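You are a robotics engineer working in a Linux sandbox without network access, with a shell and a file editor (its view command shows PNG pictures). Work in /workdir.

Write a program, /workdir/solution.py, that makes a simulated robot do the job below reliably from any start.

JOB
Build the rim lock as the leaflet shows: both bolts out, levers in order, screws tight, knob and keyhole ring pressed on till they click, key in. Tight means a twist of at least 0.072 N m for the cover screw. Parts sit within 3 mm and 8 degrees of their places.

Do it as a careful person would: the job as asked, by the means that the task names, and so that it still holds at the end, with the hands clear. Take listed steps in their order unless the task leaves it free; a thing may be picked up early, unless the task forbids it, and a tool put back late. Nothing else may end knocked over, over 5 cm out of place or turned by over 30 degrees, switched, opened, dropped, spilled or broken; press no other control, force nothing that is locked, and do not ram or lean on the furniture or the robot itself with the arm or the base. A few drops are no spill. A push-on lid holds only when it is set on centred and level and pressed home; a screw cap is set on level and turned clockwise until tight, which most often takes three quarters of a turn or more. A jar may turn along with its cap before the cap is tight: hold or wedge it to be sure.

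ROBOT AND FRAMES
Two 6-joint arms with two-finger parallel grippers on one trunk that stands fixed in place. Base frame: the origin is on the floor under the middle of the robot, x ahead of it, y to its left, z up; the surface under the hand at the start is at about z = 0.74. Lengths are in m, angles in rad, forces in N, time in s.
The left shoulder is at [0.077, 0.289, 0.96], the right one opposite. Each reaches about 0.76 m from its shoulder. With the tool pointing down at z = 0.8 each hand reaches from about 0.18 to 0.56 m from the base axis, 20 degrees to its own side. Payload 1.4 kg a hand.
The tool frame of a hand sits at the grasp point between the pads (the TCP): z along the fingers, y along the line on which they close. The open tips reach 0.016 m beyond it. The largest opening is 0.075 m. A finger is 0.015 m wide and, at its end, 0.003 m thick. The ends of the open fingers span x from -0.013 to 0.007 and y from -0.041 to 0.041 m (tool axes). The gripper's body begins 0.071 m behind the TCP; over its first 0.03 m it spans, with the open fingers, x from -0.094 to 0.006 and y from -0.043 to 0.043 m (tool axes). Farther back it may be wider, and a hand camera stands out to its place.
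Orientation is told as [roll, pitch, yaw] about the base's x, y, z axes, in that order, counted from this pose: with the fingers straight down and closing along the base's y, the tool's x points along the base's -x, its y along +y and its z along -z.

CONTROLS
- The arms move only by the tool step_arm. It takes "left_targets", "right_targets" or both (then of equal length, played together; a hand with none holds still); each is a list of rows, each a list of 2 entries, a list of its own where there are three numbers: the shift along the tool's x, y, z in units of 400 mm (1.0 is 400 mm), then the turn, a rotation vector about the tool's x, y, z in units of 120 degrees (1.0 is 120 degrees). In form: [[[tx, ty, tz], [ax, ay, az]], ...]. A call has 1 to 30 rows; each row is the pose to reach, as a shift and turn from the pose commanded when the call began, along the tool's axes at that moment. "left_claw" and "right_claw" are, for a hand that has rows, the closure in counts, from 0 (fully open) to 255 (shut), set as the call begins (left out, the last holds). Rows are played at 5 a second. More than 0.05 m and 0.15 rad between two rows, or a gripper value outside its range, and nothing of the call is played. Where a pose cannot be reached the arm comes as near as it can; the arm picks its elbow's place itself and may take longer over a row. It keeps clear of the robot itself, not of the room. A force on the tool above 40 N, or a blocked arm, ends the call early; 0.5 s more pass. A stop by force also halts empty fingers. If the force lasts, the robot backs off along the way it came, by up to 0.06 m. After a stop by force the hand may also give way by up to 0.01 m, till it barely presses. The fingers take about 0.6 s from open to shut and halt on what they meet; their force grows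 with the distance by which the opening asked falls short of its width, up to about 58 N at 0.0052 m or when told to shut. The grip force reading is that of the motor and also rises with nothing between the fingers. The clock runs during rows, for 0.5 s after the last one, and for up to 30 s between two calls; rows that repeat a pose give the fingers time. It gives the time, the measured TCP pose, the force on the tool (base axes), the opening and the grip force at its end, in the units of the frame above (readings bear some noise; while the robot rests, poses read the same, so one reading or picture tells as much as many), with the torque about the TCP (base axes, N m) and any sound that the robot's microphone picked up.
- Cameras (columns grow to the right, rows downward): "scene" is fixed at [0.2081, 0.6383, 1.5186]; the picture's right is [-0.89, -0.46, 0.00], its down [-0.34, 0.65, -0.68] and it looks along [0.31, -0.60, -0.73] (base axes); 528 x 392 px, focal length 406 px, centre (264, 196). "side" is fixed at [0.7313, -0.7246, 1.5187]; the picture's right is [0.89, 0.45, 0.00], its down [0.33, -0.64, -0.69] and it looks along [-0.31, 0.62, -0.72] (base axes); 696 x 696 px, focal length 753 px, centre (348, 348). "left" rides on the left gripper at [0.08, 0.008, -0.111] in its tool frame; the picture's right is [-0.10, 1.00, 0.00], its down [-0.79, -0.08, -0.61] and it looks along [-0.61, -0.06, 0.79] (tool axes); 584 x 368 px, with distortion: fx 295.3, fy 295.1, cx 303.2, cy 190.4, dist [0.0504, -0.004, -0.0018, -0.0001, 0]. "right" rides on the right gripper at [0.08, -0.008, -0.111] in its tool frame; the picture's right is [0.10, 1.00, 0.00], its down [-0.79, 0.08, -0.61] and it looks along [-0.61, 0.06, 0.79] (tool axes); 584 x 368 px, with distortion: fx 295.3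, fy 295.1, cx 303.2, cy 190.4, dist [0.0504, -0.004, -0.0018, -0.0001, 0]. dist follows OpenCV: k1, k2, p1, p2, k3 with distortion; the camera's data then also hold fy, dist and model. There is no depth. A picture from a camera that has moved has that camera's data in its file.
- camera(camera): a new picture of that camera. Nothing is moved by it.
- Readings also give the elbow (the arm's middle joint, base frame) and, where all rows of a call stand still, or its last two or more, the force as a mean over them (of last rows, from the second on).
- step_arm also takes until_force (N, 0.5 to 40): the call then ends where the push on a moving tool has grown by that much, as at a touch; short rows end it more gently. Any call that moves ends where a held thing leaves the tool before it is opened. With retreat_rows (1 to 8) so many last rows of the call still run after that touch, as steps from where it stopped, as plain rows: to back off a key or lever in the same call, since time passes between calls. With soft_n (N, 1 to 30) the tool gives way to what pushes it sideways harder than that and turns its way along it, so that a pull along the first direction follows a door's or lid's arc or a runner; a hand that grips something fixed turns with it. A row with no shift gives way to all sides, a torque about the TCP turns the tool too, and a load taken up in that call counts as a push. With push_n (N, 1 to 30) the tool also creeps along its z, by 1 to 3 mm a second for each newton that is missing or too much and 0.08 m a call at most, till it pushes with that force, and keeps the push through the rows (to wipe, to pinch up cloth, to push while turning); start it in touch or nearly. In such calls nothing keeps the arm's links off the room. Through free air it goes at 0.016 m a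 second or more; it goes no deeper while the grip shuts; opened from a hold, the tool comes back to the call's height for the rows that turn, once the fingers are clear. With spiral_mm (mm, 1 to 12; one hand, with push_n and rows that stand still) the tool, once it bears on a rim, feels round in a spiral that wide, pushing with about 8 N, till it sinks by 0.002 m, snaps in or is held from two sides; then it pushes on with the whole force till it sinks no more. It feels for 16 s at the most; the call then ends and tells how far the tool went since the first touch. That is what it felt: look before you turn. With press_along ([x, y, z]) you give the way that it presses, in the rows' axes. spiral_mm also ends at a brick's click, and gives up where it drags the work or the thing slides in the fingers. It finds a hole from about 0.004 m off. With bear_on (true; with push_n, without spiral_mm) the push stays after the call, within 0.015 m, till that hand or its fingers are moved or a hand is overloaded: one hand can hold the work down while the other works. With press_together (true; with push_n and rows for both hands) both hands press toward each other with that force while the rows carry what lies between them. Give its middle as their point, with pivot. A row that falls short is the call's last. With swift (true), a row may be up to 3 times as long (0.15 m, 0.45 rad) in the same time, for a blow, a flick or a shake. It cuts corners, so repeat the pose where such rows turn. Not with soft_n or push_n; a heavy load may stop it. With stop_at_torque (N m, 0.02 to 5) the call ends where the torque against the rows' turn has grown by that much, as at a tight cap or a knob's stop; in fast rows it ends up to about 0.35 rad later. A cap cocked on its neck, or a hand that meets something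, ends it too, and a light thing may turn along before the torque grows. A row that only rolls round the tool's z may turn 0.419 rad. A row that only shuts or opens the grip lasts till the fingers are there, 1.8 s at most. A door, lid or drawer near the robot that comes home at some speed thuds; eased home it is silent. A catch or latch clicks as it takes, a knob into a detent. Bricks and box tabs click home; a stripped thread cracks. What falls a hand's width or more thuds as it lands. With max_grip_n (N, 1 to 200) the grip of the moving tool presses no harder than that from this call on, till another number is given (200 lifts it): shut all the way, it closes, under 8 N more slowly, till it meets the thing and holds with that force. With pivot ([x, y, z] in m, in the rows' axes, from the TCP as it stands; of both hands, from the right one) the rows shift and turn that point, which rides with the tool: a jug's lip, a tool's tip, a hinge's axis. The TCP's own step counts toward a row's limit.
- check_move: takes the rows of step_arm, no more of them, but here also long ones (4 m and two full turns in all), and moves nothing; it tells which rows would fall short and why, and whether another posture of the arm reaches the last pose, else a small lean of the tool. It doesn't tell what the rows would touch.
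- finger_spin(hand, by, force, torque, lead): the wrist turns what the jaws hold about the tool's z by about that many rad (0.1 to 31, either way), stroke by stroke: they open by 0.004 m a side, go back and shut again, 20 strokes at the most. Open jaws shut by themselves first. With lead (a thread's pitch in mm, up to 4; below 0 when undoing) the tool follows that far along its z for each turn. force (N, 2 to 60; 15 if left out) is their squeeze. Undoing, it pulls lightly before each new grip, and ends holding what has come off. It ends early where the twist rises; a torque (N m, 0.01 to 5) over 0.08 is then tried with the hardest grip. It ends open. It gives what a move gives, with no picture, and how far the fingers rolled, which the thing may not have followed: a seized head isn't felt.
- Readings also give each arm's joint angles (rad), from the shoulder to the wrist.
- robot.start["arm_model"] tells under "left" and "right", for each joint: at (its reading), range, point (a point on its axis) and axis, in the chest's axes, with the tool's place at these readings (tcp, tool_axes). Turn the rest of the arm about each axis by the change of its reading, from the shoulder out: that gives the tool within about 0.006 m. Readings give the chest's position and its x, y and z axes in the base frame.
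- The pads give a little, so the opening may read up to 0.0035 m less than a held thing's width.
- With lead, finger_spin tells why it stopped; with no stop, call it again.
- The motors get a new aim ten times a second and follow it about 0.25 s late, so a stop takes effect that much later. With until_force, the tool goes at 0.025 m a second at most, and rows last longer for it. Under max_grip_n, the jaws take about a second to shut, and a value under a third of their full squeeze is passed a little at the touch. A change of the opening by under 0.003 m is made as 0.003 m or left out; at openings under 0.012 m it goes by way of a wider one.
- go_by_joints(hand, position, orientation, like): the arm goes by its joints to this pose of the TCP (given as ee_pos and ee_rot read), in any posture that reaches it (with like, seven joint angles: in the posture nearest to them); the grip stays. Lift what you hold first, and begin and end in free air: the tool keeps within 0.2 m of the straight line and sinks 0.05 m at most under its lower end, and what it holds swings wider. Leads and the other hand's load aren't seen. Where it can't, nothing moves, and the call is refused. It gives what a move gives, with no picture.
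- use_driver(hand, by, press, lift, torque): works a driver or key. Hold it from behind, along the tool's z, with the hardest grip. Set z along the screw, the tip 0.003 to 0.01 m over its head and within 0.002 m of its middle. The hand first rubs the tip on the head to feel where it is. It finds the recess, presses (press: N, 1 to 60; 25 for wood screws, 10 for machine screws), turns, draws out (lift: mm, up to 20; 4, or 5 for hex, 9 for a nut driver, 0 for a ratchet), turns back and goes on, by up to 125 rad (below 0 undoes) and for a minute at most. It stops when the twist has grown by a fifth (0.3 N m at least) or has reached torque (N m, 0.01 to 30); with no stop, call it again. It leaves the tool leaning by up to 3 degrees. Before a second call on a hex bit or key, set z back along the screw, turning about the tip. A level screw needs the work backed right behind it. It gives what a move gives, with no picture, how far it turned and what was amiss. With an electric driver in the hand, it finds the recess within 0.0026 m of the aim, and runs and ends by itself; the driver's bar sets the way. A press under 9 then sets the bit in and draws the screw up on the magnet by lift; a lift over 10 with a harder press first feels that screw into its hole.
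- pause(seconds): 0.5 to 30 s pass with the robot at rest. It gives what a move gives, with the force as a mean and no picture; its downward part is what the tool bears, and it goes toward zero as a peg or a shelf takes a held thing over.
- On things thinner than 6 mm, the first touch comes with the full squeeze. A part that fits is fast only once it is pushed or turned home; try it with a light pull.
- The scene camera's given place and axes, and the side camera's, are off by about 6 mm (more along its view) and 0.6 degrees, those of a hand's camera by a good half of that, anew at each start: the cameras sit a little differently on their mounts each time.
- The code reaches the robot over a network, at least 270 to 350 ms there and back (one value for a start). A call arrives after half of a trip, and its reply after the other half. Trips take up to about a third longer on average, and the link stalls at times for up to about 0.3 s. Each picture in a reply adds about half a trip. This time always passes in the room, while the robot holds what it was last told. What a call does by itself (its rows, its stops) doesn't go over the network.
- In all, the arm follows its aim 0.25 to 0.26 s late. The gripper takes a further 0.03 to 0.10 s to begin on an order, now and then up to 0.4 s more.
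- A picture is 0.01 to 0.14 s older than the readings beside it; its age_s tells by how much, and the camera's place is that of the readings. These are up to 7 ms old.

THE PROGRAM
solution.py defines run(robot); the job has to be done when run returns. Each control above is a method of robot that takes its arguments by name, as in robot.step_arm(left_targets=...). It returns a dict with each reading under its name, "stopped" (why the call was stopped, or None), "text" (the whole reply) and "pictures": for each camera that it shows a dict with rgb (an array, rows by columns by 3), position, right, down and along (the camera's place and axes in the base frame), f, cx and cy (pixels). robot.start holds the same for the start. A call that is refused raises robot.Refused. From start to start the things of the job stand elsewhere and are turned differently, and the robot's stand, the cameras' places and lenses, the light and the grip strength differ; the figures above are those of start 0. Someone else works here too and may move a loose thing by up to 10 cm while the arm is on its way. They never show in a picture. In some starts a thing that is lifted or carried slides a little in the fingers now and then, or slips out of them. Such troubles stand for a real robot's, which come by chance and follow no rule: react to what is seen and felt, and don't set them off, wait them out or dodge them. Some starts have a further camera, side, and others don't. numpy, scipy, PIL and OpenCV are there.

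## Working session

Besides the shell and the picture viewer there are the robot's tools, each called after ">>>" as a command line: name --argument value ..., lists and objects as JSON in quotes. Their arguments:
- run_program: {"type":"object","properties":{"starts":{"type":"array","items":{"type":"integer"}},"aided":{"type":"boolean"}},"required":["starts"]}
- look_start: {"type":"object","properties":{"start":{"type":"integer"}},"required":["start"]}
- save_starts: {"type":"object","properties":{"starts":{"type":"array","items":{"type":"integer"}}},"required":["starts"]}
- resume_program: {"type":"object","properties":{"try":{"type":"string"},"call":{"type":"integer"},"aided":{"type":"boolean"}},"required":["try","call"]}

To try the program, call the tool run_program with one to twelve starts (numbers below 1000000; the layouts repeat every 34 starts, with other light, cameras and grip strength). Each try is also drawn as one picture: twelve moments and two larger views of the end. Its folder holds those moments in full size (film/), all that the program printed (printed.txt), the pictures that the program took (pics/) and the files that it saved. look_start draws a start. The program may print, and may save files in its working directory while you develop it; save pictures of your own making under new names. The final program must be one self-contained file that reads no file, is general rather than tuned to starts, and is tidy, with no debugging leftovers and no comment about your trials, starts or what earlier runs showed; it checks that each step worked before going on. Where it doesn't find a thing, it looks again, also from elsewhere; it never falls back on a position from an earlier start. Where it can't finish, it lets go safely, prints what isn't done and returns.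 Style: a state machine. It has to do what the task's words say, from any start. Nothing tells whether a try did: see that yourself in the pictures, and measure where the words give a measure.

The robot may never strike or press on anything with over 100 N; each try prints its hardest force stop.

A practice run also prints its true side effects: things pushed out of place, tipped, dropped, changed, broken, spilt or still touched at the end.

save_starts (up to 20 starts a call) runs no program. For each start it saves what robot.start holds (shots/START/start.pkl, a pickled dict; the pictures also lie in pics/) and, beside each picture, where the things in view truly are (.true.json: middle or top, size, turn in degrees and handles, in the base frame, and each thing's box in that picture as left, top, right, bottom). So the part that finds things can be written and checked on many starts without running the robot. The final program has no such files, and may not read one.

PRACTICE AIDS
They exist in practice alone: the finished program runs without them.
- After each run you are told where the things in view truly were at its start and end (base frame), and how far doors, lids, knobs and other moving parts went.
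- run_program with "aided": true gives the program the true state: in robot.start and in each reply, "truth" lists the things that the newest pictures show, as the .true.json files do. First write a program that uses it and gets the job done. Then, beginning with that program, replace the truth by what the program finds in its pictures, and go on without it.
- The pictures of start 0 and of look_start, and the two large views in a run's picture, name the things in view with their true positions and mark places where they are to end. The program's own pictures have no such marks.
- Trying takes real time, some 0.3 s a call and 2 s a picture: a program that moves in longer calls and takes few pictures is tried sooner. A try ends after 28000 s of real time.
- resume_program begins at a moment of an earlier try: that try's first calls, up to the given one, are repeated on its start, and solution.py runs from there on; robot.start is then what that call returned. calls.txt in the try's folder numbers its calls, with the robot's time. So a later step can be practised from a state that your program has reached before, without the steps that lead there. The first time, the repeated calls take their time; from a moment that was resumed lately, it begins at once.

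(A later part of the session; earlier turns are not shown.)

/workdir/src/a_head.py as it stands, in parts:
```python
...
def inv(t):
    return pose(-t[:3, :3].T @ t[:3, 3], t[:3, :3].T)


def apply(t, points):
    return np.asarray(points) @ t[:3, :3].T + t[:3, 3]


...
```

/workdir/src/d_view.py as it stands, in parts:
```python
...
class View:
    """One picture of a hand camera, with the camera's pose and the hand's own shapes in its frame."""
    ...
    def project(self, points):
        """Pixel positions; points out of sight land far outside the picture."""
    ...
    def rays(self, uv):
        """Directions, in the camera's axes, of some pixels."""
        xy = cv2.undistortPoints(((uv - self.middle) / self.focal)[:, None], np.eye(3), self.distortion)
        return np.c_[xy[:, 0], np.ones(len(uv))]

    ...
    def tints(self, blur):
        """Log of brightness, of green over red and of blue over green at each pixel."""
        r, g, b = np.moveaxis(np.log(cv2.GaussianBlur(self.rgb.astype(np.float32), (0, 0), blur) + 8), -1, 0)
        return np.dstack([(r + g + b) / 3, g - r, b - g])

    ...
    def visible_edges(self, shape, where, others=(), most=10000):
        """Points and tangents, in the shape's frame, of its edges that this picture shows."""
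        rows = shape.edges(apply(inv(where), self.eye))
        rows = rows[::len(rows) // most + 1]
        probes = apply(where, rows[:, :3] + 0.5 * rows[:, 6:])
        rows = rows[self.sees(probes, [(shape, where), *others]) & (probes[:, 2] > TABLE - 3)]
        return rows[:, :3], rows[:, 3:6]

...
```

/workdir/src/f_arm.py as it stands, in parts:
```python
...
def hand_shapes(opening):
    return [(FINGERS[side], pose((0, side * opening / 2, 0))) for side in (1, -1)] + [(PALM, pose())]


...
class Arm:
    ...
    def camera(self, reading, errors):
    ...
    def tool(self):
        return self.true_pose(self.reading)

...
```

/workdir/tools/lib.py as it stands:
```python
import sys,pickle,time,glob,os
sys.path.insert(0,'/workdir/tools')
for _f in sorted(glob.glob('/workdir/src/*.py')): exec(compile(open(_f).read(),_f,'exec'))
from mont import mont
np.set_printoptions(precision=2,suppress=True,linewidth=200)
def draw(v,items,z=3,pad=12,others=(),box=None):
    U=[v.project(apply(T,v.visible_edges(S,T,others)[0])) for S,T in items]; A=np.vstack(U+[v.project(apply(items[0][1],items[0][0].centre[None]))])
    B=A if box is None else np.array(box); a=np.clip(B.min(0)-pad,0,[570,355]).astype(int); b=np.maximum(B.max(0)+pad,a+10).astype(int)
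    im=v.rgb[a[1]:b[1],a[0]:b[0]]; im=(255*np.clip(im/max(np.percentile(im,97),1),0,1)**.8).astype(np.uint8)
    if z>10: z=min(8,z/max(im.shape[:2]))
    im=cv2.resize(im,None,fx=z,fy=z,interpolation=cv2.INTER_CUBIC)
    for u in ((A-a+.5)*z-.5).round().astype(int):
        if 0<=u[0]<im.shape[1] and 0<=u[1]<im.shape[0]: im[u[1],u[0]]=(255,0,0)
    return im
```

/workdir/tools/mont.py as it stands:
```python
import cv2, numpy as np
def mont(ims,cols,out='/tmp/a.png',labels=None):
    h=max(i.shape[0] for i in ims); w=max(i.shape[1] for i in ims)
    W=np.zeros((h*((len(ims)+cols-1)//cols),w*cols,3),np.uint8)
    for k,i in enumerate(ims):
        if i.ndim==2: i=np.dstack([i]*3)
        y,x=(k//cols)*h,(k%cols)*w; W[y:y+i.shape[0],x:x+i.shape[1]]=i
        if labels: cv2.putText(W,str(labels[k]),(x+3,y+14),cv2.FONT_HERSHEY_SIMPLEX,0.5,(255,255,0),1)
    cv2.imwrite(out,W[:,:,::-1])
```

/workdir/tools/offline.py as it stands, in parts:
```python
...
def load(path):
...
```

```bash
cd /workdir; cat runs/013_start2/log.txt | cut -c1-170
```

```text
   0    0.0 == survey None (real 0 s, cpu 2 s)
   7   14.3     opening right 75.0 -> 75.1 tool went [-0.2 0.1 -0.1]
  27   49.4     opening left 75.0 -> 75.1 tool went [-0.5 -0.2 -0.2]
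  85  203.1 == next_part None (real 353 s, cpu 97 s)
  85  203.1 == choose deadbolt (real 353 s, cpu 97 s)
  85  203.1    plan left cost 0.5 width 24 at [261.9 -30.6 749.5] tilt 8° direct
  85  203.1 == pick deadbolt (real 353 s, cpu 97 s)
  88  248.6     opening left 38.0 -> 38.0 tool went [-0.6 -0.2 -0.1]
  91  256.2    lying v[0] DEADBOLT score 0.51 moved [6.1 -0.6 -1.1][-0.0 0.3 -0.1]
  92  258.5     opening left 32.0 -> 32.0 tool went [-0.0 0.0 -0.5]
  93  259.9     settled [-0.7 -0.5 0.9][0.1 0.1 0.1]
  95  261.3    lying v[1] DEADBOLT score 0.43 moved [-5.6 -0.7 1.6][-0.0 -0.1 0.0]
  96  263.0     settled [0.0 0.3 0.8][-0.1 0.2 0.1]
  97  264.9     opening left 0.0 -> 23.6 tool went [-0.2 -0.0 -0.1]
  99  266.2    track v[2] DEADBOLT score 0.02 moved [0.3 0.1 1.0][0.0 -1.5 0.3]
 102  270.3    track v[3] DEADBOLT score 0.63 moved [-0.1 -0.2 -1.1][-0.2 0.8 -0.4]
 102  270.3 == fit deadbolt (real 413 s, cpu 98 s)
 106  280.6    track v[4] DEADBOLT score 0.57 moved [0.0 0.0 -0.0][-0.2 0.0 0.0]
 106  280.6    track v[4] CASE score 0.48 moved [0.3 -0.1 -0.1][-0.1 -0.0 -0.0]
 108  283.3       nudge [2.3 -2.0 4.4] went [1.0 -1.5 1.4] strain [3.4 -1.7 6.1] off home [-1.5 1.0 21.8][0.3 0.4 -0.2]
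 109  284.4       nudge [1.5 -0.8 3.3] went [1.4 -0.5 2.0] strain [3.5 -2.0 7.3] off home [-0.2 0.5 23.8][0.2 0.2 -0.2]
 109  284.4     settled [-0.5 0.6 -2.1][0.3 0.2 -0.2]
 111  285.7    track v[5] DEADBOLT score 0.56 moved [0.0 -0.2 0.2][-0.3 0.0 0.1]
 111  285.7    track v[5] CASE score 0.49 moved [0.4 0.2 -0.1][-0.0 -0.2 0.0]
 113  288.4       nudge [0.6 -1.0 1.6] went [-0.1 0.1 -0.1] strain [1.2 -1.8 4.3] off home [-0.4 1.5 19.2][0.2 0.1 0.1]
 114  289.4       nudge [0.6 -1.1 1.7] went [0.3 -1.1 2.9] strain [1.6 -1.8 3.1] off home [-0.1 0.4 22.0][0.2 0.1 0.0]
 115  290.4       nudge [0.4 -0.2 -0.6] went [0.3 -0.5 -1.3] strain [1.7 -1.4 3.8] off home [0.2 -0.1 20.7][0.1 0.1 -0.1]
 115  290.4     settled [-0.2 -0.3 -0.6][0.1 0.2 -0.1]
 116  291.4       nudge [0.2 0.2 -4.0] went [0.5 -0.6 -1.9] strain [1.5 -0.6 1.6] off home [0.6 -0.7 18.8][-0.1 -0.1 0.0]
 117  292.4       nudge [-0.2 0.7 -1.8] went [-0.7 0.6 -3.4] strain [2.1 -0.4 3.2] off home [-0.1 -0.2 15.4][-0.1 -0.2 -0.0]
 118  293.5       nudge [0.4 0.3 -3.4] went [-0.1 0.3 -2.8] strain [2.6 -0.4 2.6] off home [-0.2 0.1 12.6][-0.0 -0.2 0.0]
 119  294.5       nudge [0.5 0.0 -2.8] went [0.1 -0.1 -2.9] strain [2.9 -0.2 2.7] off home [-0.0 -0.0 9.8][0.1 -0.1 -0.0]
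 120  295.5       nudge [0.4 0.2 -2.9] went [-0.2 -0.1 -2.8] strain [3.5 0.1 2.6] off home [-0.2 -0.1 7.0][-0.0 -0.1 0.0]
 121  296.6       nudge [0.5 0.2 -2.8] went [0.3 0.1 -3.1] strain [3.8 0.2 2.9] off home [0.0 -0.0 3.9][0.1 -0.1 -0.0]
 122  297.6       nudge [0.3 0.1 -3.1] went [0.5 -0.3 -1.5] strain [3.6 0.6 1.3] off home [0.5 -0.3 2.3][-0.1 -0.2 -0.0]
 123  298.6       nudge [-0.1 0.3 -1.5] went [-0.2 0.3 -2.0] strain [3.8 0.6 1.8] off home [0.3 0.1 0.4][-0.0 -0.1 -0.0]
 124  299.8       nudge [-1.2 -1.2 1.2] went [-0.1 0.1 -0.5] strain [2.6 -0.8 3.5] off home [0.2 0.2 -0.1][-0.0 -0.1 0.0]
 125  301.4     opening left 29.0 -> 29.5 tool went [0.9 -0.1 1.7]
 126  303.5 == check deadbolt (real 455 s, cpu 98 s)
 128  304.8    track v[6] CASE score 0.48 moved [-0.0 -0.4 0.1][-0.1 -0.1 -0.1]
 128  304.8    track v[6] DEADBOLT score 0.66 moved [-0.1 0.5 -0.3][-0.5 0.0 -0.0]
 128  304.8 == next_part deadbolt (real 458 s, cpu 98 s)
 128  304.8 == choose red lever (real 458 s, cpu 98 s)
 128  304.8    plan left cost 0.7 width 28 at [507.8 81.7 755.5] tilt 15° direct
 128  304.8 == pick red lever (real 458 s, cpu 98 s)
 129  307.4     opening left 42.0 -> 42.5 tool went [-0.7 -0.1 1.1]
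 132  311.9    lying v[7] LEVER score 0.51 moved [0.3 -1.2 -1.5][0.0 -0.0 -0.2]
 133  314.3     opening left 36.0 -> 35.5 tool went [-0.8 -0.0 -0.4]
 134  315.7     settled [-0.7 0.7 -0.4][0.1 -0.3 0.1]
 136  317.1    lying v[8] LEVER score 0.52 moved [-0.2 -1.4 -0.4][0.0 0.0 -0.1]
 138  319.8       nudge [0.3 -1.0 0.2] went [0.0 -0.4 -0.3] strain [-0.8 -2.5 -1.2] 
 139  320.9       nudge [0.3 -0.7 0.4] went [0.1 -0.8 0.2] strain [-0.6 -2.4 -1.0] 
 139  320.9     settled [-0.3 0.1 -0.3][0.0 0.0 0.1]
 140  322.7     opening left 0.0 -> 26.6 tool went [0.2 -0.6 0.2]
 142  324.0    track v[9] LEVER score 0.52 moved [-0.1 0.1 -0.2][0.1 0.5 0.2]
 145  328.1    track v[10] LEVER score 0.50 moved [-0.1 0.3 0.0][-0.0 -0.3 -0.3]
 145  328.1 == fit red lever (real 491 s, cpu 99 s)
 148  333.5    track v[11] LEVER score 0.49 moved [0.1 0.2 0.2][-0.3 -0.0 0.2]
 148  333.5    track v[11] CASE score 0.43 moved [0.8 1.0 -0.4][0.0 -0.0 0.2]
 150  336.2       nudge [2.4 -1.3 1.7] went [2.9 -1.1 0.0] strain [2.3 0.1 0.9] off home [0.7 1.5 20.5][0.3 0.1 0.3]
 150  336.2     settled [-0.2 0.5 -2.0][0.3 0.1 0.1]
 152  337.6    track v[12] LEVER score 0.49 moved [0.0 0.1 0.0][-0.0 -0.3 -0.0]
 152  337.6    track v[12] CASE score 0.43 moved [0.2 0.8 -0.6][0.1 0.0 0.1]
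 154  340.3       nudge [1.4 -0.3 0.3] went [-0.1 0.2 -1.8] strain [2.0 -0.1 0.9] off home [-1.6 1.3 15.6][0.4 0.3 -0.3]
 155  341.3       nudge [1.5 -0.4 1.8] went [1.5 -0.5 1.2] strain [2.0 -0.1 1.4] off home [-0.1 0.8 16.8][0.1 0.2 0.1]
 156  342.4       nudge [0.3 -0.0 0.8] went [0.4 0.4 0.6] strain [1.8 -0.6 1.6] off home [0.3 1.2 17.4][0.1 0.2 0.1]
 156  342.4     settled [0.0 0.5 -0.4][-0.0 0.2 0.1]
 157  343.4       nudge [-0.0 -0.4 -4.0] went [0.6 -0.4 -1.0] strain [1.2 -0.5 -1.4] off home [0.9 0.8 16.4][0.0 0.1 0.2]
 158  344.4       nudge [-0.5 -0.0 -1.0] went [0.7 -0.6 -0.2] strain [-0.0 0.1 -2.3] off home [1.6 0.2 16.2][-0.1 -0.0 0.2]
 159  345.4       nudge [-1.5 0.8 -0.1] went [0.1 -0.1 -1.6] strain [-1.5 0.9 -0.8] off home [1.7 0.1 14.6][-0.2 -0.2 0.1]
 160  346.4       nudge [-1.1 0.7 -1.6] went [-0.0 0.1 -0.0] strain [-2.6 1.5 -2.4] off home [1.7 0.2 14.6][-0.5 -0.4 0.2]
 161  347.5       nudge [-0.3 -0.5 0.0] went [-1.8 0.7 -0.3] strain [-1.0 0.3 -1.9] off home [-0.2 0.9 14.2][-0.2 -0.3 -0.0]
 162  348.5       nudge [0.8 0.6 -0.4] went [-0.3 -0.2 0.3] strain [0.1 1.1 -2.7] off home [-0.4 0.6 14.5][-0.2 -0.1 0.0]
 163  349.5       nudge [-0.4 -0.1 0.3] went [0.3 0.1 -0.0] strain [-0.6 0.9 -2.3] off home [-0.2 0.7 14.5][-0.2 -0.2 0.1]
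 164  350.5       nudge [1.2 -0.6 -0.0] went [0.1 -0.0 -0.1] strain [0.5 0.4 -2.2] off home [-0.1 0.7 14.4][0.1 0.1 0.1]
 165  351.6       nudge [-0.0 1.1 -0.1] went [0.1 -0.2 0.3] strain [0.4 1.8 -2.7] off home [0.0 0.5 14.7][0.0 0.1 0.0]
 166  352.6       nudge [-0.4 -0.9 0.3] went [-0.0 0.1 -0.1] strain [0.0 0.8 -2.3] off home [-0.0 0.6 14.6][0.0 0.1 0.1]
 167  353.6       nudge [1.5 0.6 -0.1] went [0.2 0.2 -0.5] strain [1.3 1.3 -1.9] off home [0.2 0.7 14.1][0.1 0.1 0.1]
 168  354.6       nudge [-1.3 0.6 -0.5] went [0.0 -0.0 -0.0] strain [0.0 1.9 -2.4] off home [0.2 0.7 14.1][0.1 -0.0 0.1]
 169  355.6       nudge [0.7 -1.3 0.0] went [-0.4 -0.2 -0.0] strain [1.1 0.8 -2.3] off home [-0.2 0.4 14.1][0.2 0.2 -0.1]
 170  356.7       nudge [0.9 1.8 -0.0] went [0.3 0.3 -0.1] strain [1.7 2.2 -2.3] off home [0.1 0.8 14.0][0.2 0.1 -0.1]
 171  357.7       nudge [-1.3 -0.8 -0.1] went [0.1 -0.2 0.6] strain [0.3 1.6 -3.0] off home [0.1 0.5 14.6][0.1 0.1 -0.1]
 172  358.7       nudge [1.8 -0.2 0.6] went [0.2 -0.0 -0.3] strain [1.9 1.5 -2.0] off home [0.4 0.5 14.3][0.2 0.1 -0.1]
 173  359.7       nudge [-1.1 1.7 -0.3] went [0.2 0.1 0.2] strain [0.5 3.0 -2.6] off home [0.6 0.6 14.5][0.0 -0.0 -0.1]
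 174  360.8       nudge [-0.5 -1.7 0.2] went [0.2 0.4 -0.1] strain [-0.2 0.9 -2.3] off home [0.8 1.0 14.4][0.1 -0.0 0.2]
 175  361.8       nudge [1.0 1.1 -0.1] went [0.0 0.0 -0.4] strain [0.8 1.9 -2.0] off home [0.8 1.0 14.0][0.1 -0.0 0.3]
 176  362.8       nudge [-2.5 -0.1 -0.4] went [-0.3 -0.5 0.7] strain [-1.3 2.3 -3.2] off home [0.5 0.5 14.7][-0.2 -0.2 0.2]
 177  363.8       nudge [1.2 -1.2 0.8] went [0.0 0.5 -0.6] strain [-0.2 0.6 -1.8] off home [0.6 0.9 14.2][-0.1 -0.2 0.3]
 178  364.9       nudge [1.2 -1.6 -0.6] went [-0.0 -0.3 -0.3] strain [1.0 -0.7 -2.0] off home [0.6 0.7 13.8][0.1 0.1 0.2]
 179  365.9       nudge [-0.3 2.1 -0.4] went [0.2 -0.5 0.4] strain [0.5 2.0 -2.9] off home [0.8 0.2 14.3][-0.1 -0.0 0.3]
 180  366.9       nudge [-1.8 -1.2 0.5] went [0.1 -0.0 -0.4] strain [-1.4 0.8 -2.0] off home [0.8 0.1 13.9][0.0 0.0 0.2]
 181  367.9       nudge [1.7 0.8 -0.4] went [-0.3 0.2 -0.6] strain [0.6 1.4 -1.8] off home [0.6 0.3 13.3][0.1 0.1 -0.2]
 182  368.9       nudge [1.9 0.6 -0.6] went [0.3 0.2 0.1] strain [2.2 1.9 -2.5] off home [0.9 0.5 13.4][0.1 0.1 -0.3]
 183  370.0       nudge [-2.4 1.5 0.1] went [-0.1 -0.3 0.2] strain [-0.0 3.7 -2.7] off home [0.8 0.2 13.7][-0.3 -0.1 -0.2]
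 184  371.0       nudge [0.1 -1.8 0.3] went [0.0 0.5 -0.3] strain [0.0 1.4 -2.1] off home [0.8 0.7 13.4][-0.2 -0.1 -0.0]
 185  372.0       nudge [1.1 -1.2 2.2] went [-0.7 0.1 0.5] strain [1.8 0.1 -0.3] off home [0.1 0.8 13.9][0.2 0.3 -0.2]
 185  372.0 Traceback (most recent call last):
  File "solution.py", line 1859, in run
    state = job.step(state) if hasattr(job, 'step') else state()
                                                         ~~~~~^^
  File "solution.py", line 1754, in fit
    raise Setback(f"the {part.name} would not go in")
<run_path>.Setback: the red lever would not go in
```

```bash
cd /workdir; cat > tools/ev.py <<'E'
from lib import *
class FakeArm: pass
def events(run):
    f=open(glob.glob(f'/workdir/runs/{run}*/events.pkl')[0] if not os.path.exists(f'/workdir/runs/{run}/events.pkl') else f'/workdir/runs/{run}/events.pkl','rb'); V={}; F=[]
    while True:
        try: e=pickle.load(f)
        except Exception: break
        if e[0]=='view':
            _,k,p,cam,side,op,mount,reading=e; p['rgb']=cv2.imdecode(p['rgb'],1); v=View(p,cam); v.hand=[(s,inv(mount)@w) for s,w in hand_shapes(op)]
            v.side,v.opening,v.mount,v.reading,v.vid=side,op,mount,reading,k; v.tool=cam@inv(mount); V[k]=v
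        else:
            _,kind,ids,sh,others,guess,found,score,call=e; G=globals(); o=R(); o.kind,o.views,o.name,o.shape,o.guess,o.found,o.score,o.call=kind,[V[i] for i in ids],sh,G.get(sh),guess,found,score,call
            o.others=[(G[s],w) for s,w in others if s]; F.append(o)
    return V,F
class R: pass
def show(run,picks,size=520,cols=3,guess=False):
    """picks: list of 'vid' or 'vid:SHAPE' (crop round that shape); all fits of the view are drawn"""
    V,F=events(run); ims=[]; labels=[]
    for p in picks:
        vid,*rest=str(p).split(':'); v=V[int(vid)]; fs=[f for f in F if v in f.views]
        items=[(f.shape,f.guess if guess else f.found) for f in fs]; box=None; pad=12
        if rest and rest[0]=='all': box=[(0,0),(583,367)]
        elif rest and rest[0][0].isdigit(): b=list(map(int,rest[0].split(','))); box=[b[:2],b[2:]]; pad=0
        elif rest:
            f=next(f for f in fs if f.name==rest[0]); box=v.project(apply(f.found,f.shape.skin)); box=np.clip(box,0,[583,367]); pad=22
        U=[v.project(apply(T,v.visible_edges(f.shape,T,f.others)[0])) for f,(S,T) in zip(fs,items)]
        B=np.vstack(U) if box is None else np.array(box); 
        if not len(B): B=np.array([(0,0),(583,367)])
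        a=np.clip(B.min(0)-pad,0,[570,355]).astype(int); b=np.maximum(B.max(0)+pad,a+10).astype(int)
        im=v.rgb[a[1]:b[1],a[0]:b[0]]; im=(255*np.clip(im/max(np.percentile(im,97),1),0,1)**.7).astype(np.uint8); z=size/max(im.shape[:2])
        im=cv2.resize(im,None,fx=z,fy=z,interpolation=cv2.INTER_CUBIC)
        for A,c in zip(U,[(255,0,0),(0,255,0),(0,255,255),(255,0,255),(255,255,0)]*3):
            for u in ((A-a+.5)*z-.5).round().astype(int):
                if 0<=u[0]<im.shape[1] and 0<=u[1]<im.shape[0]: im[u[1],u[0]]=c
        ims.append(im); labels.append('v%s '%vid+' '.join('%s %.2f'%(f.name[:5],f.score) for f in fs))
    mont(ims,cols,labels=labels)
if __name__=='__main__':
    a=sys.argv[2:]; kw={k:int(v) for k,v in (x.split('=') for x in a if '=' in x)}
    show(sys.argv[1],[x for x in a if '=' not in x],**kw)
E
export OMP_NUM_THREADS=1; python3 tools/ev.py 013_start2 0 1:all 2:all 12:LEVER size=780 cols=2
```

```text
(no output)
```

View /tmp/a.png

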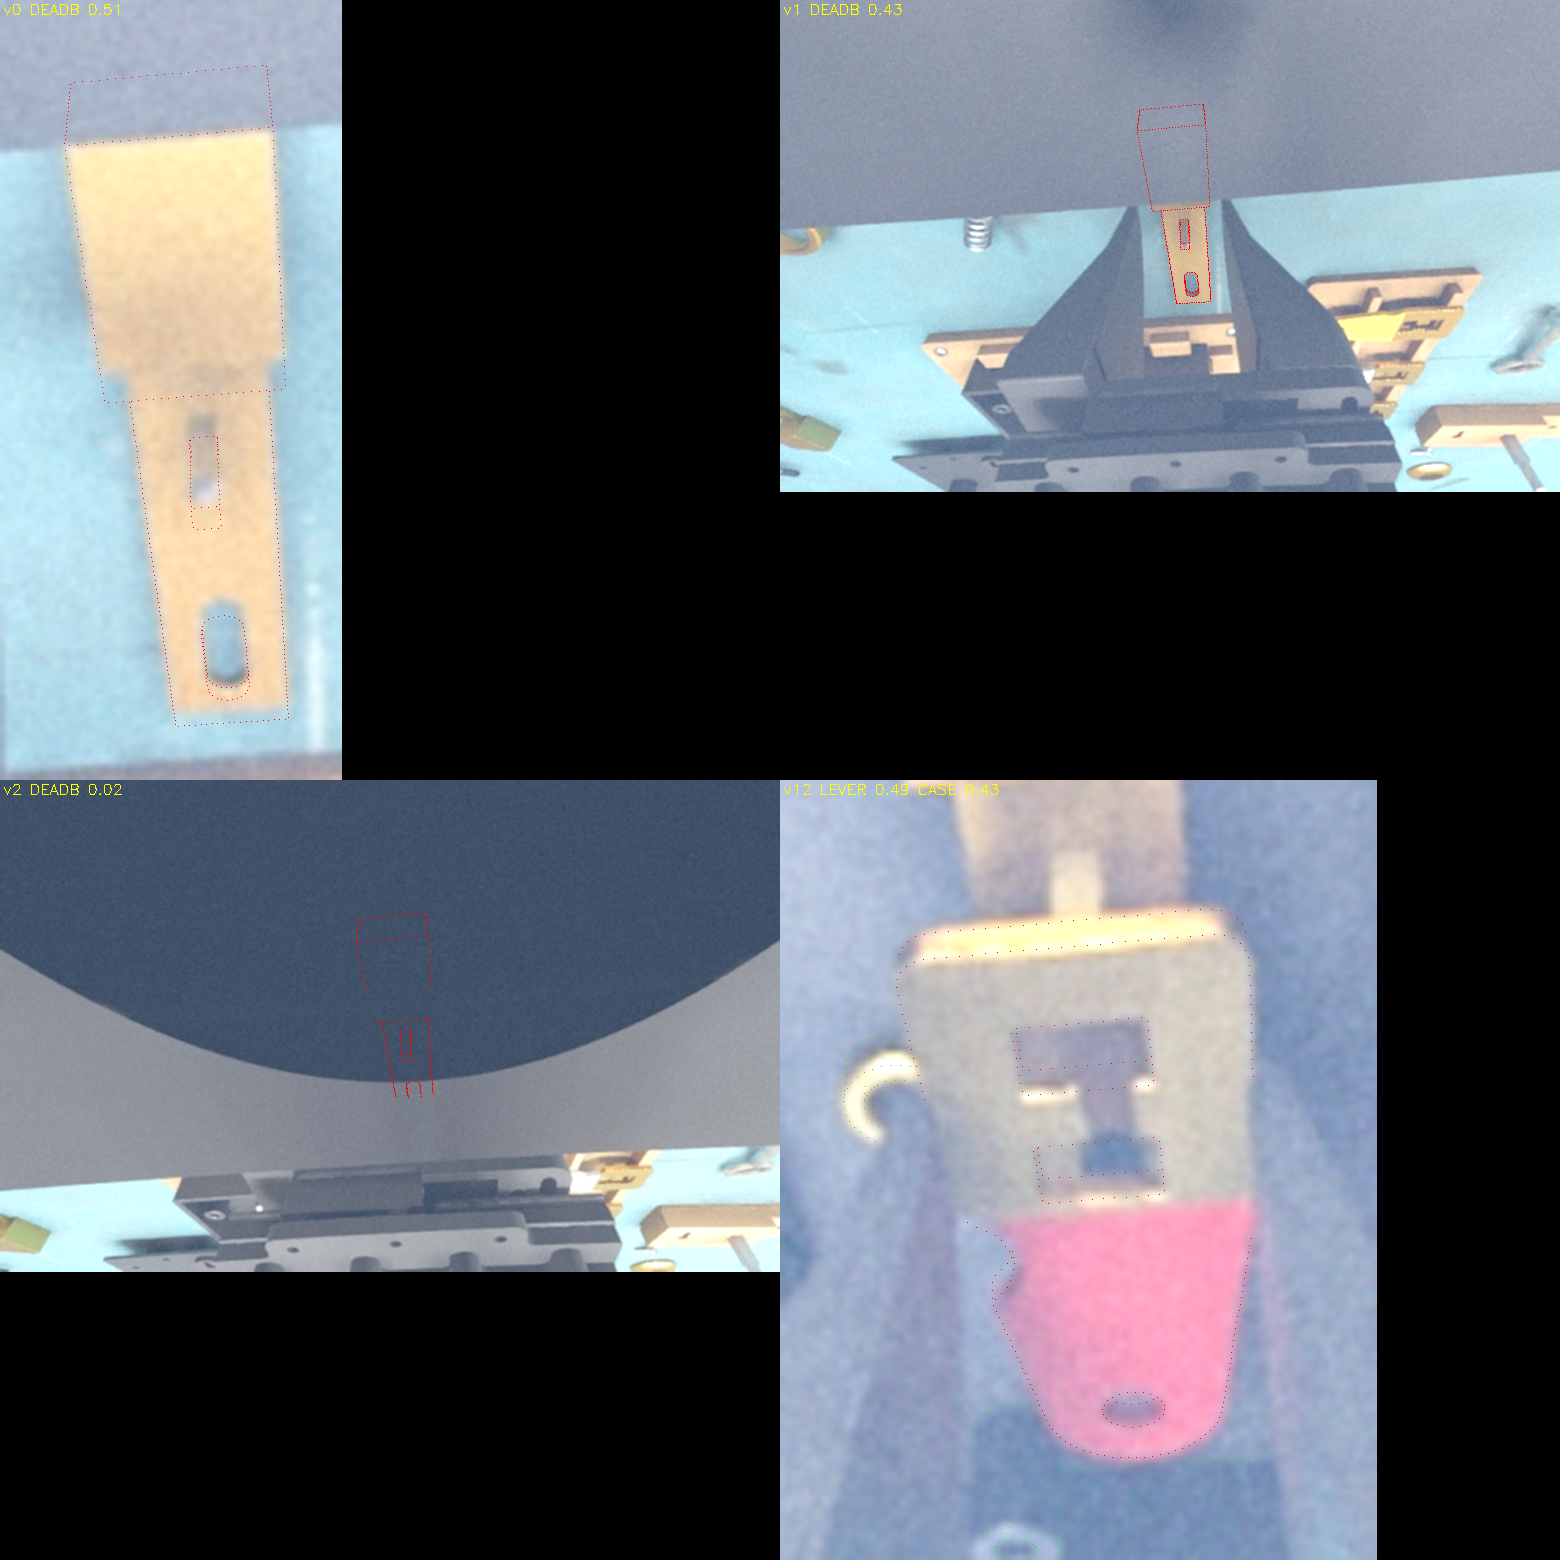

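```bash
cd /workdir; ls runs/013_start2/film; python3 - <<'E'
import sys; sys.path.insert(0,'/workdir/tools')
from ev import *
V,F=events('013_start2')
for k in (0,1,2,3): print(V[k].eye, V[k].tool[:3,3])
ims=[cv2.imread(f)[:,:,::-1] for f in ['shots/2/pics/000_scene.png']+sorted(glob.glob('runs/013_start2/film/*'))[7:10]]
mont([cv2.resize(i,None,fx=700/i.shape[1],fy=700/i.shape[1]) for i in ims],2)
E
```

```text
00_0s.png
01_18s.png
02_37s.png
03_58s.png
04_96s.png
05_115s.png
06_139s.png
07_165s.png
08_202s.png
09_283s.png
10_332s.png
11_372s.png
[129.56 -27.49 917.76] [225.4  -33.99 811.22]
[137.87 -27.35 885.38] [233.3  -32.75 778.41]
[134.26 -27.08 870.89] [229.55 -32.6  763.79]
[133.17 -25.37 913.14] [227.56 -29.25 805.18]
```

View /tmp/a.png

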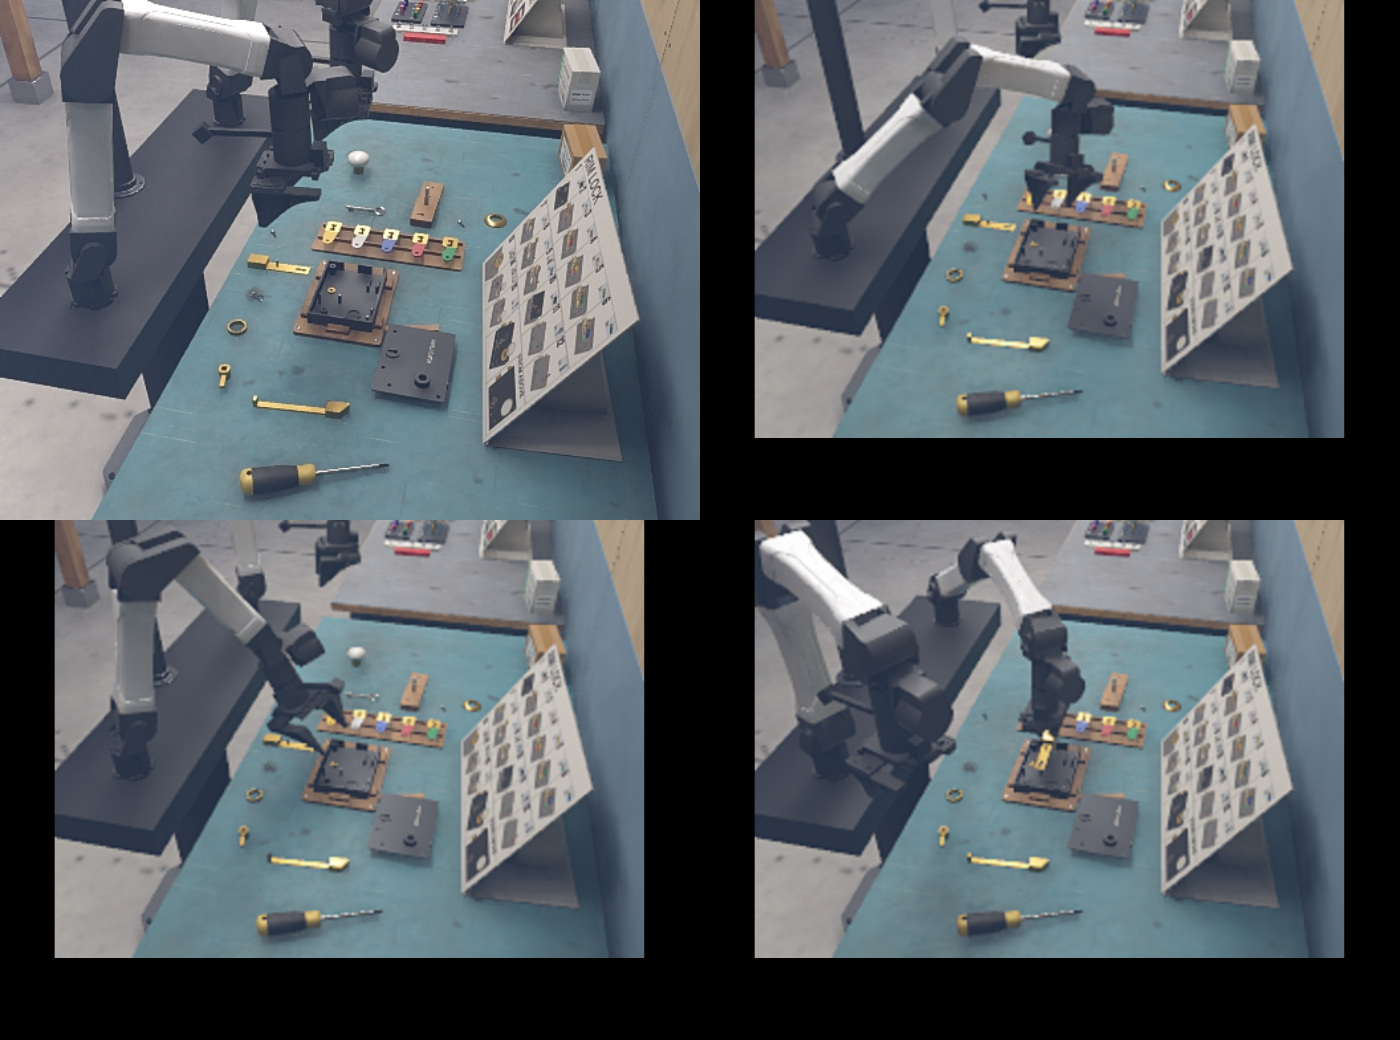

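```bash
cd /workdir; export OMP_NUM_THREADS=1; python3 - <<'E'
import sys; sys.path.insert(0,'/workdir/tools')
from ev import *
V,F=events('013_start2')
for k in (0,1,2,3):
    v=V[k]; g=v.tints(1.0)[...,1]; out=[]
    for u in (30,60,520,550):
        col=g[:,u]; d=col[4:]-col[:-4]; r=np.argmax(d[:330]>0.12)+3
        ray=v.camera[:3,:3]@v.rays(np.array([[u,r]],float))[0]; out.append((u,r,round(ray[0]/-ray[2],3)))
    print(k,v.eye,out)
E
python3 tools/ev.py 013_start2 12:all 12:250,150,370,290 11:250,150,370,290 6:all size=780 cols=2
```

```text
0 [129.56 -27.49 917.76] [(30, np.int64(105), np.float64(0.513)), (60, np.int64(104), np.float64(0.513)), (520, np.int64(66), np.float64(0.475)), (550, np.int64(63), np.float64(0.474))]
1 [137.87 -27.35 885.38] [(30, np.int64(184), np.float64(0.875)), (60, np.int64(168), np.float64(0.793)), (520, np.int64(132), np.float64(0.743)), (550, np.int64(130), np.float64(0.744))]
2 [134.26 -27.08 870.89] [(30, np.int64(304), np.float64(2.001)), (60, np.int64(301), np.float64(1.985)), (520, np.int64(3), np.float64(0.285)), (550, np.int64(274), np.float64(1.907))]
3 [133.17 -25.37 913.14] [(30, np.int64(103), np.float64(0.477)), (60, np.int64(101), np.float64(0.475)), (520, np.int64(60), np.float64(0.446)), (550, np.int64(56), np.float64(0.443))]
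```

View /tmp/a.png

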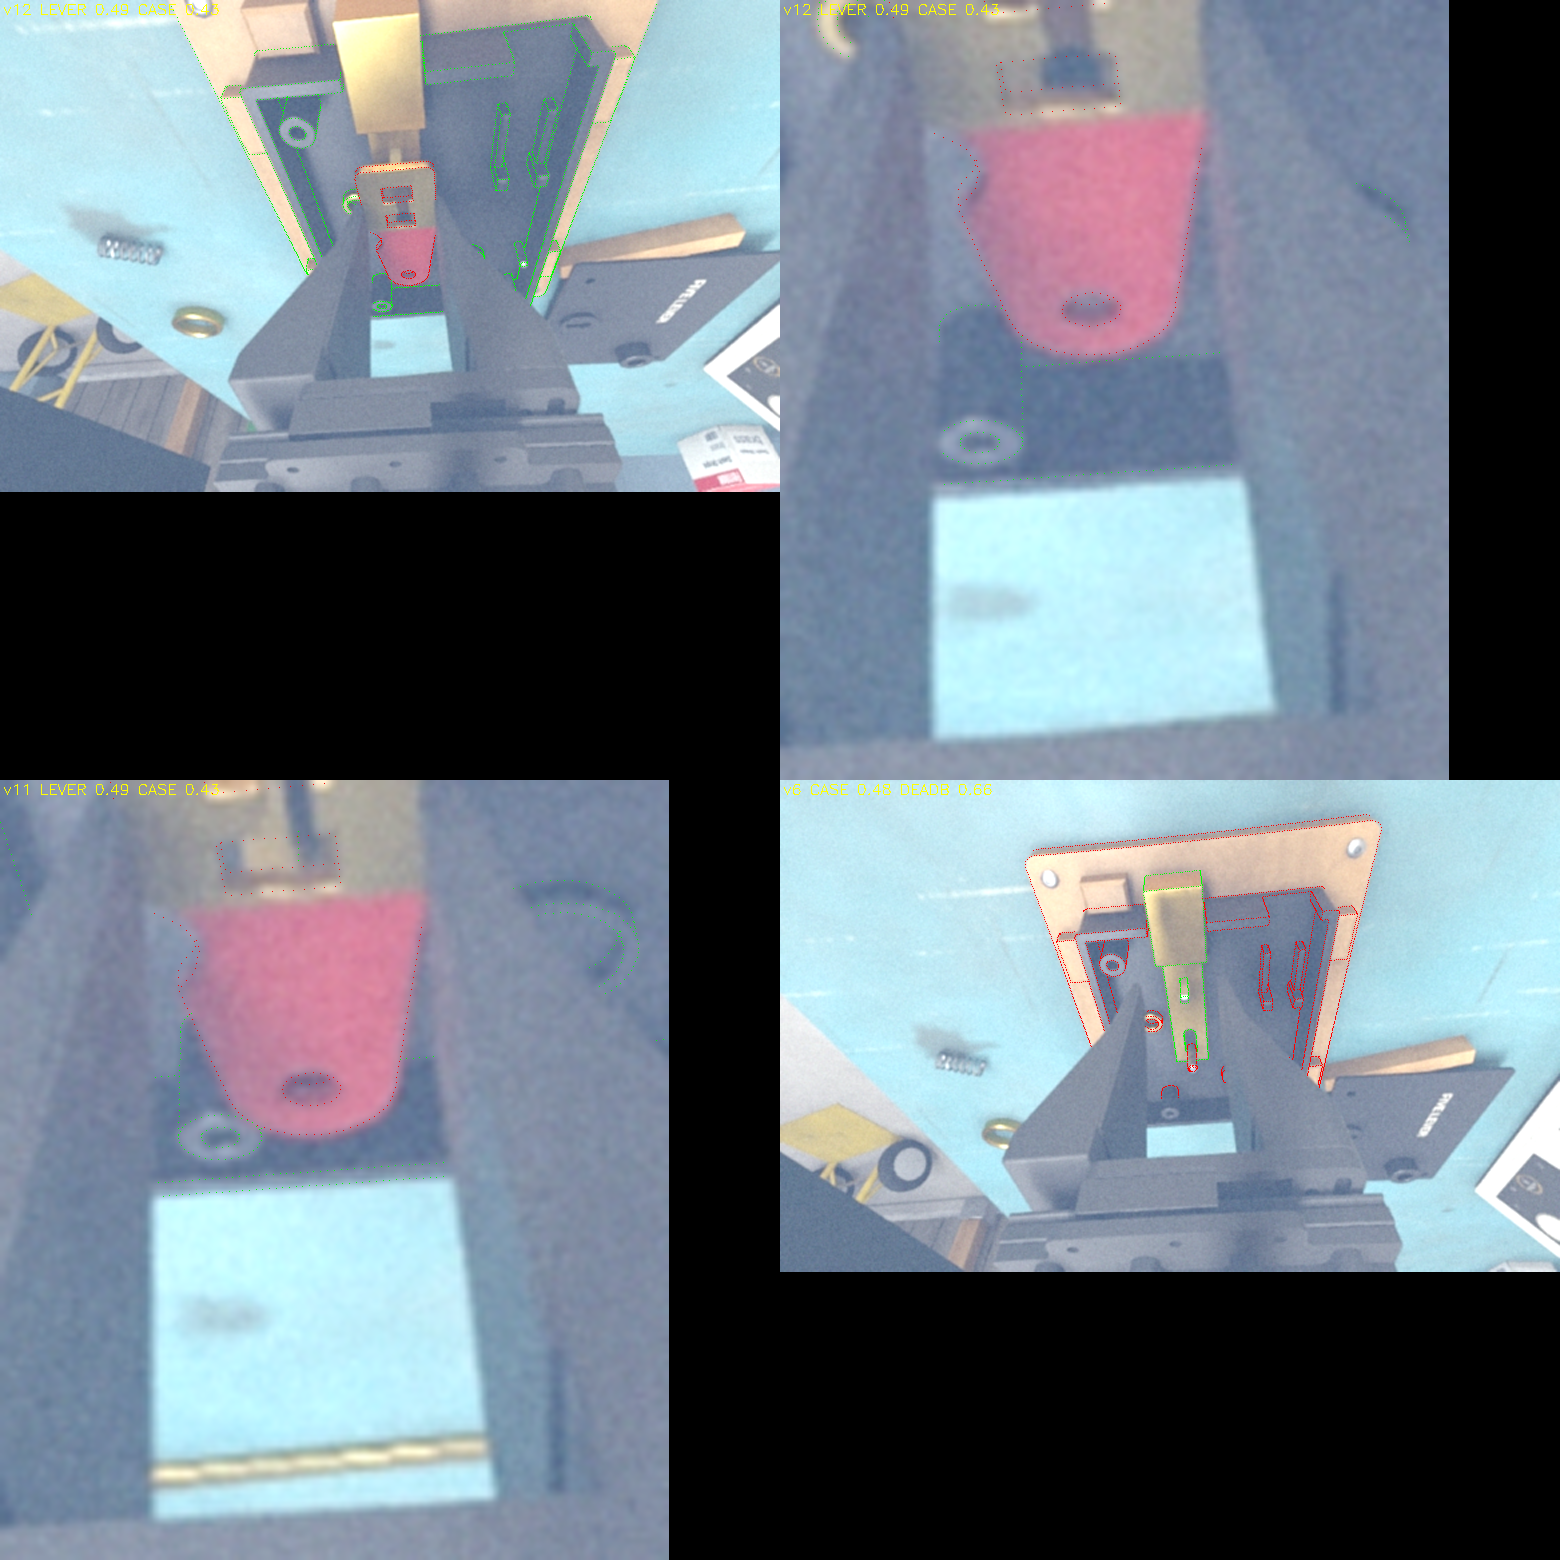

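```bash
cd /workdir; grep -v nudge runs/013_start3/log.txt | cut -c1-130 | tail -42; grep "off home" runs/013_start3/log.txt | tail -22 | cut -c1-150; echo; grep -v nudge runs/013_start4/log.txt | cut -c1-130 | tail -n +5
```

```text
  93  252.1     settled [-0.3 0.7 -0.1][-0.1 0.1 0.2]
  95  253.4    lying v[1] DEADBOLT score 0.69 moved [0.5 -0.5 0.5][0.0 -0.0 -0.2]
  97  256.3     settled [0.1 0.2 -0.7][0.2 0.3 -0.0]
  98  258.1     opening right 0.0 -> 23.4 tool went [-0.3 -0.2 -0.0]
 100  259.5    track v[2] DEADBOLT score 0.66 moved [0.7 0.9 -0.3][-0.2 0.1 0.0]
 103  263.5    track v[3] DEADBOLT score 0.65 moved [0.1 0.1 -0.2][-0.1 0.0 -0.0]
 103  263.5 == fit deadbolt (real 392 s, cpu 97 s)
 107  276.9    track v[4] DEADBOLT score 0.61 moved [-0.2 0.7 -1.0][0.3 0.3 -0.1]
 107  276.9    track v[4] CASE score 0.60 moved [1.5 0.1 0.7][0.1 -0.2 0.0]
 113  284.1     settled [0.0 0.2 -0.7][0.1 -0.1 -0.1]
 115  285.4    track v[5] DEADBOLT score 0.62 moved [0.0 -0.0 -0.8][0.1 -0.2 -0.0]
 115  285.4    track v[5] CASE score 0.61 moved [1.9 -0.7 1.0][0.0 -0.2 -0.1]
 122  293.8     settled [-0.1 0.2 -0.2][-0.1 0.1 -0.1]
 152  326.2     opening right 27.5 -> 27.3 tool went [1.4 0.4 -0.3]
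 153  328.0 == check deadbolt (real 477 s, cpu 98 s)
 155  329.4    track v[6] CASE score 0.59 moved [1.2 0.1 0.5][-0.1 -0.1 0.0]
 155  329.4    track v[6] DEADBOLT score 0.71 moved [0.5 0.5 -0.3][-0.5 -0.1 -0.3]
 155  329.4 == next_part deadbolt (real 479 s, cpu 98 s)
 155  329.4 == choose red lever (real 479 s, cpu 98 s)
 155  329.4    plan left cost 1.1 width 28 at [505.9 38.2 755.5] tilt 22° direct
 155  329.4 == pick red lever (real 479 s, cpu 98 s)
 158  340.6     opening left 42.0 -> 42.0 tool went [-1.3 -0.1 0.1]
 162  351.0    lying v[7] LEVER score 0.50 moved [0.9 -2.3 -1.7][0.1 -0.0 -0.3]
 163  353.3     opening left 36.0 -> 36.0 tool went [-1.0 -0.1 -2.6]
 164  354.8     settled [-0.9 0.9 -0.3][0.2 0.2 -0.1]
 166  356.1    lying v[8] LEVER score 0.56 moved [0.3 1.7 1.1][-0.2 -0.0 0.0]
 168  358.7     settled [0.3 0.6 0.4][-0.1 -0.0 0.1]
 169  360.6     opening left 0.0 -> 26.6 tool went [-0.2 -0.6 -0.5]
 171  361.9    track v[9] LEVER score 0.51 moved [-0.4 -0.3 0.4][-0.5 -0.3 0.2]
 174  366.1    track v[10] LEVER score 0.57 moved [-0.0 -0.3 -0.1][0.1 -0.1 0.1]
 174  366.1 == fit red lever (real 524 s, cpu 99 s)
 177  371.5    track v[11] LEVER score 0.59 moved [0.0 0.2 0.2][-0.0 -0.2 -0.2]
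 177  371.5    track v[11] CASE score 0.45 moved [2.1 1.5 -0.4][-0.0 0.2 0.1]
 179  374.3     settled [-0.3 0.0 -1.0][0.3 0.2 0.1]
 181  375.7    track v[12] LEVER score 0.58 moved [0.0 0.1 0.1][-0.1 -0.1 -0.1]
 181  375.7    track v[12] CASE score 0.46 moved [0.7 0.3 -0.2][-0.0 0.2 -0.0]
 184  379.5     settled [0.4 -0.2 0.3][0.1 0.0 -0.0]
 196  393.1     opening left 33.0 -> 32.5 tool went [-0.2 0.5 -0.8]
 197  395.3 == check red lever (real 577 s, cpu 99 s)
 199  396.7    track v[13] CASE score 0.45 moved [0.1 -0.1 0.1][-0.1 0.2 -0.1]
 199  396.7    track v[13] LEVER score 0.62 moved [0.4 0.7 0.4][-0.2 0.0 0.2]
 199  396.7 == next_part red lever (real 580 s, cpu 99 s)
 144  317.2       nudge [0.5 -0.5 -0.8] went [0.2 -0.7 -0.3] strain [4.3 2.2 2.4] off home [2.3 -2.5 9.7][0.0 -0.1 -0.0]
 145  318.3       nudge [0.1 3.0 -0.3] went [-0.5 0.9 -1.0] strain [5.0 4.3 3.0] off home [1.8 -1.5 8.7][-0.1 0.0 -0.2]
 146  319.3       nudge [0.6 2.2 -1.0] went [0.4 1.7 -1.6] strain [5.2 4.8 3.7] off home [2.2 0.1 7.1][-0.0 0.1 -0.2]
 147  320.4       nudge [0.3 0.9 -1.6] went [-0.1 0.7 -1.1] strain [5.5 4.9 3.2] off home [2.1 0.9 6.0][0.0 0.0 -0.2]
 148  321.4       nudge [0.3 0.3 -1.1] went [0.0 0.0 -1.1] strain [5.8 5.2 3.2] off home [2.1 0.9 4.9][0.0 0.0 -0.1]
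 149  322.4       nudge [0.3 0.3 -1.1] went [-0.1 0.1 -0.9] strain [6.2 5.3 3.0] off home [2.1 1.0 4.0][0.0 0.1 -0.1]
 150  323.5       nudge [0.3 0.2 -0.9] went [0.1 0.1 -1.5] strain [6.5 5.5 3.6] off home [2.2 1.0 2.5][-0.0 0.1 -0.2]
 151  324.6       nudge [-1.2 -1.3 1.5] went [-0.0 0.0 -0.0] strain [5.3 4.2 5.1] off home [2.2 1.1 2.4][0.0 0.0 -0.1]
 179  374.3       nudge [1.2 -1.0 2.0] went [1.2 -1.3 1.6] strain [1.3 -0.2 0.2] off home [1.8 1.5 21.7][0.3 0.4 0.2]
 183  378.5       nudge [-1.1 -0.9 -0.2] went [-2.6 0.4 -2.7] strain [-0.3 -2.5 1.3] off home [-0.7 1.8 15.9][0.2 0.4 -0.0]
 184  379.5       nudge [1.0 -1.2 2.0] went [1.6 -1.7 2.8] strain [-1.0 -2.0 0.4] off home [1.0 0.1 18.7][0.1 0.2 -0.1]
 185  380.6       nudge [-0.3 0.2 -4.0] went [0.2 -1.2 -1.7] strain [-1.5 -0.6 -1.9] off home [1.2 -1.0 17.0][-0.1 0.1 -0.1]
 186  381.7       nudge [-0.4 1.1 -1.7] went [-1.1 0.1 -4.2] strain [-0.7 0.4 0.6] off home [0.0 -0.9 12.8][-0.3 0.2 -0.2]
 187  382.8       nudge [0.5 1.0 -4.2] went [-0.0 0.0 -1.7] strain [-0.2 1.4 -1.9] off home [0.0 -0.9 11.1][-0.3 0.2 -0.2]
 188  383.8       nudge [0.5 1.0 -1.7] went [-0.2 0.3 -3.6] strain [0.5 2.1 0.0] off home [-0.1 -0.5 7.6][-0.4 0.1 -0.2]
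 189  384.9       nudge [0.5 0.5 -3.6] went [0.7 0.4 -0.6] strain [0.3 2.1 -3.0] off home [0.6 -0.1 7.0][-0.4 0.1 -0.2]
 190  386.0       nudge [0.1 0.4 -0.6] went [0.0 -0.1 -1.1] strain [0.3 2.6 -2.5] off home [0.6 -0.2 5.9][-0.5 0.0 -0.1]
 191  387.0       nudge [-0.0 0.2 -1.1] went [0.6 0.4 -1.5] strain [-0.3 2.4 -2.2] off home [1.2 0.2 4.4][-0.0 0.2 -0.1]
 192  388.0       nudge [-0.5 0.1 -1.4] went [0.0 0.2 -0.4] strain [-0.8 2.3 -3.1] off home [1.2 0.4 4.0][-0.1 0.1 -0.1]
 193  389.1       nudge [-0.8 0.3 -0.5] went [-0.1 -0.2 -1.7] strain [-1.5 2.9 -1.9] off home [1.1 0.2 2.3][-0.2 0.1 -0.1]
 194  390.2       nudge [-0.6 -0.0 -1.4] went [-0.5 -0.1 -1.3] strain [-1.6 3.0 -2.0] off home [0.6 0.1 1.0][-0.2 0.1 -0.1]
 195  391.2       nudge [0.4 -3.0 1.5] went [-0.4 -0.5 0.2] strain [-0.8 0.5 -0.8] off home [0.2 -0.4 1.2][0.2 0.3 -0.2]

  85  203.7 == choose deadbolt (real 340 s, cpu 95 s)
  85  203.7    plan right cost 4.9 width 36.1 at [570.3 -9.3 749.4] tilt 23° relay to [195.7 59.3 740.0]
  85  203.7 == pick deadbolt (real 341 s, cpu 96 s)
  86  235.9     opening right 50.1 -> 50.0 tool went [-0.4 -0.7 -1.4]
  90  246.6    lying v[0] DEADBOLT score 0.57 moved [0.2 -0.9 -0.7][-0.1 -0.2 0.3]
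  91  248.9     opening right 44.1 -> 44.0 tool went [-0.4 -0.0 -1.1]
  92  250.3     settled [-0.7 -0.4 0.7][-0.3 0.1 -0.1]
  94  251.7    lying v[1] DEADBOLT score 0.58 moved [0.5 0.5 -0.2][0.0 -0.1 0.1]
 103  261.5     settled [0.2 0.0 -0.0][0.1 0.0 0.1]
 104  263.3     opening right 0.0 -> 35.2 tool went [-0.3 -0.8 0.0]
 106  264.7    track v[2] DEADBOLT score 0.58 moved [0.5 0.5 0.3][0.2 -0.5 0.1]
 109  268.6    track v[3] DEADBOLT score 0.58 moved [0.2 0.1 -0.2][0.1 -0.0 0.0]
 109  268.6 == set_down deadbolt (real 399 s, cpu 97 s)
 113  278.5    track v[4] DEADBOLT score 0.67 moved [0.2 0.1 0.1][-0.9 1.0 0.1]
 122  288.6     settled [-2.8 -5.5 19.7][-1.7 1.2 -0.1]
 148  315.9     opening right 47.1 -> 47.4 tool went [0.8 2.1 1.3]
 151  322.8    lying v[5] DEADBOLT score 0.36 moved [-4.1 -3.7 -0.1][0.0 -0.0 -3.8]
 151  322.8 == choose deadbolt (real 464 s, cpu 97 s)
 151  322.8    plan left cost 0.6 width 36.1 at [222.1 14.8 749.4] tilt 0° direct
 151  322.8 == pick deadbolt (real 464 s, cpu 97 s)
 153  326.2     opening left 50.1 -> 50.0 tool went [-0.1 -0.4 -0.2]
 157  334.7    lying v[6] DEADBOLT score 0.24 moved [0.2 -6.9 0.0][0.0 -0.0 -1.3]
 158  336.8     opening left 44.1 -> 44.0 tool went [1.0 -0.7 0.3]
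 177  374.4     settled [285.8 460.6 30.2][-0.3 2.1 34.3]
 179  375.8    lying v[7] DEADBOLT score 0.00 moved [0.0 0.0 0.0][0.0 0.0 0.0]
 209  413.2     settled [309.0 248.4 50.4][0.3 1.2 20.9]
 210  415.0     opening left 0.0 -> 0.0 tool went [1.1 -0.5 1.7]
 210  415.0 Traceback (most recent call last):
  File "solution.py", line 1859, in run
    state = job.step(state) if hasattr(job, 'step') else state()
                                                         ~~~~~^^
  File "solution.py", line 1706, in pick
    raise Setback(f"the fingers missed the {part.name}")
<run_path>.Setback: the fingers missed the deadbolt
```

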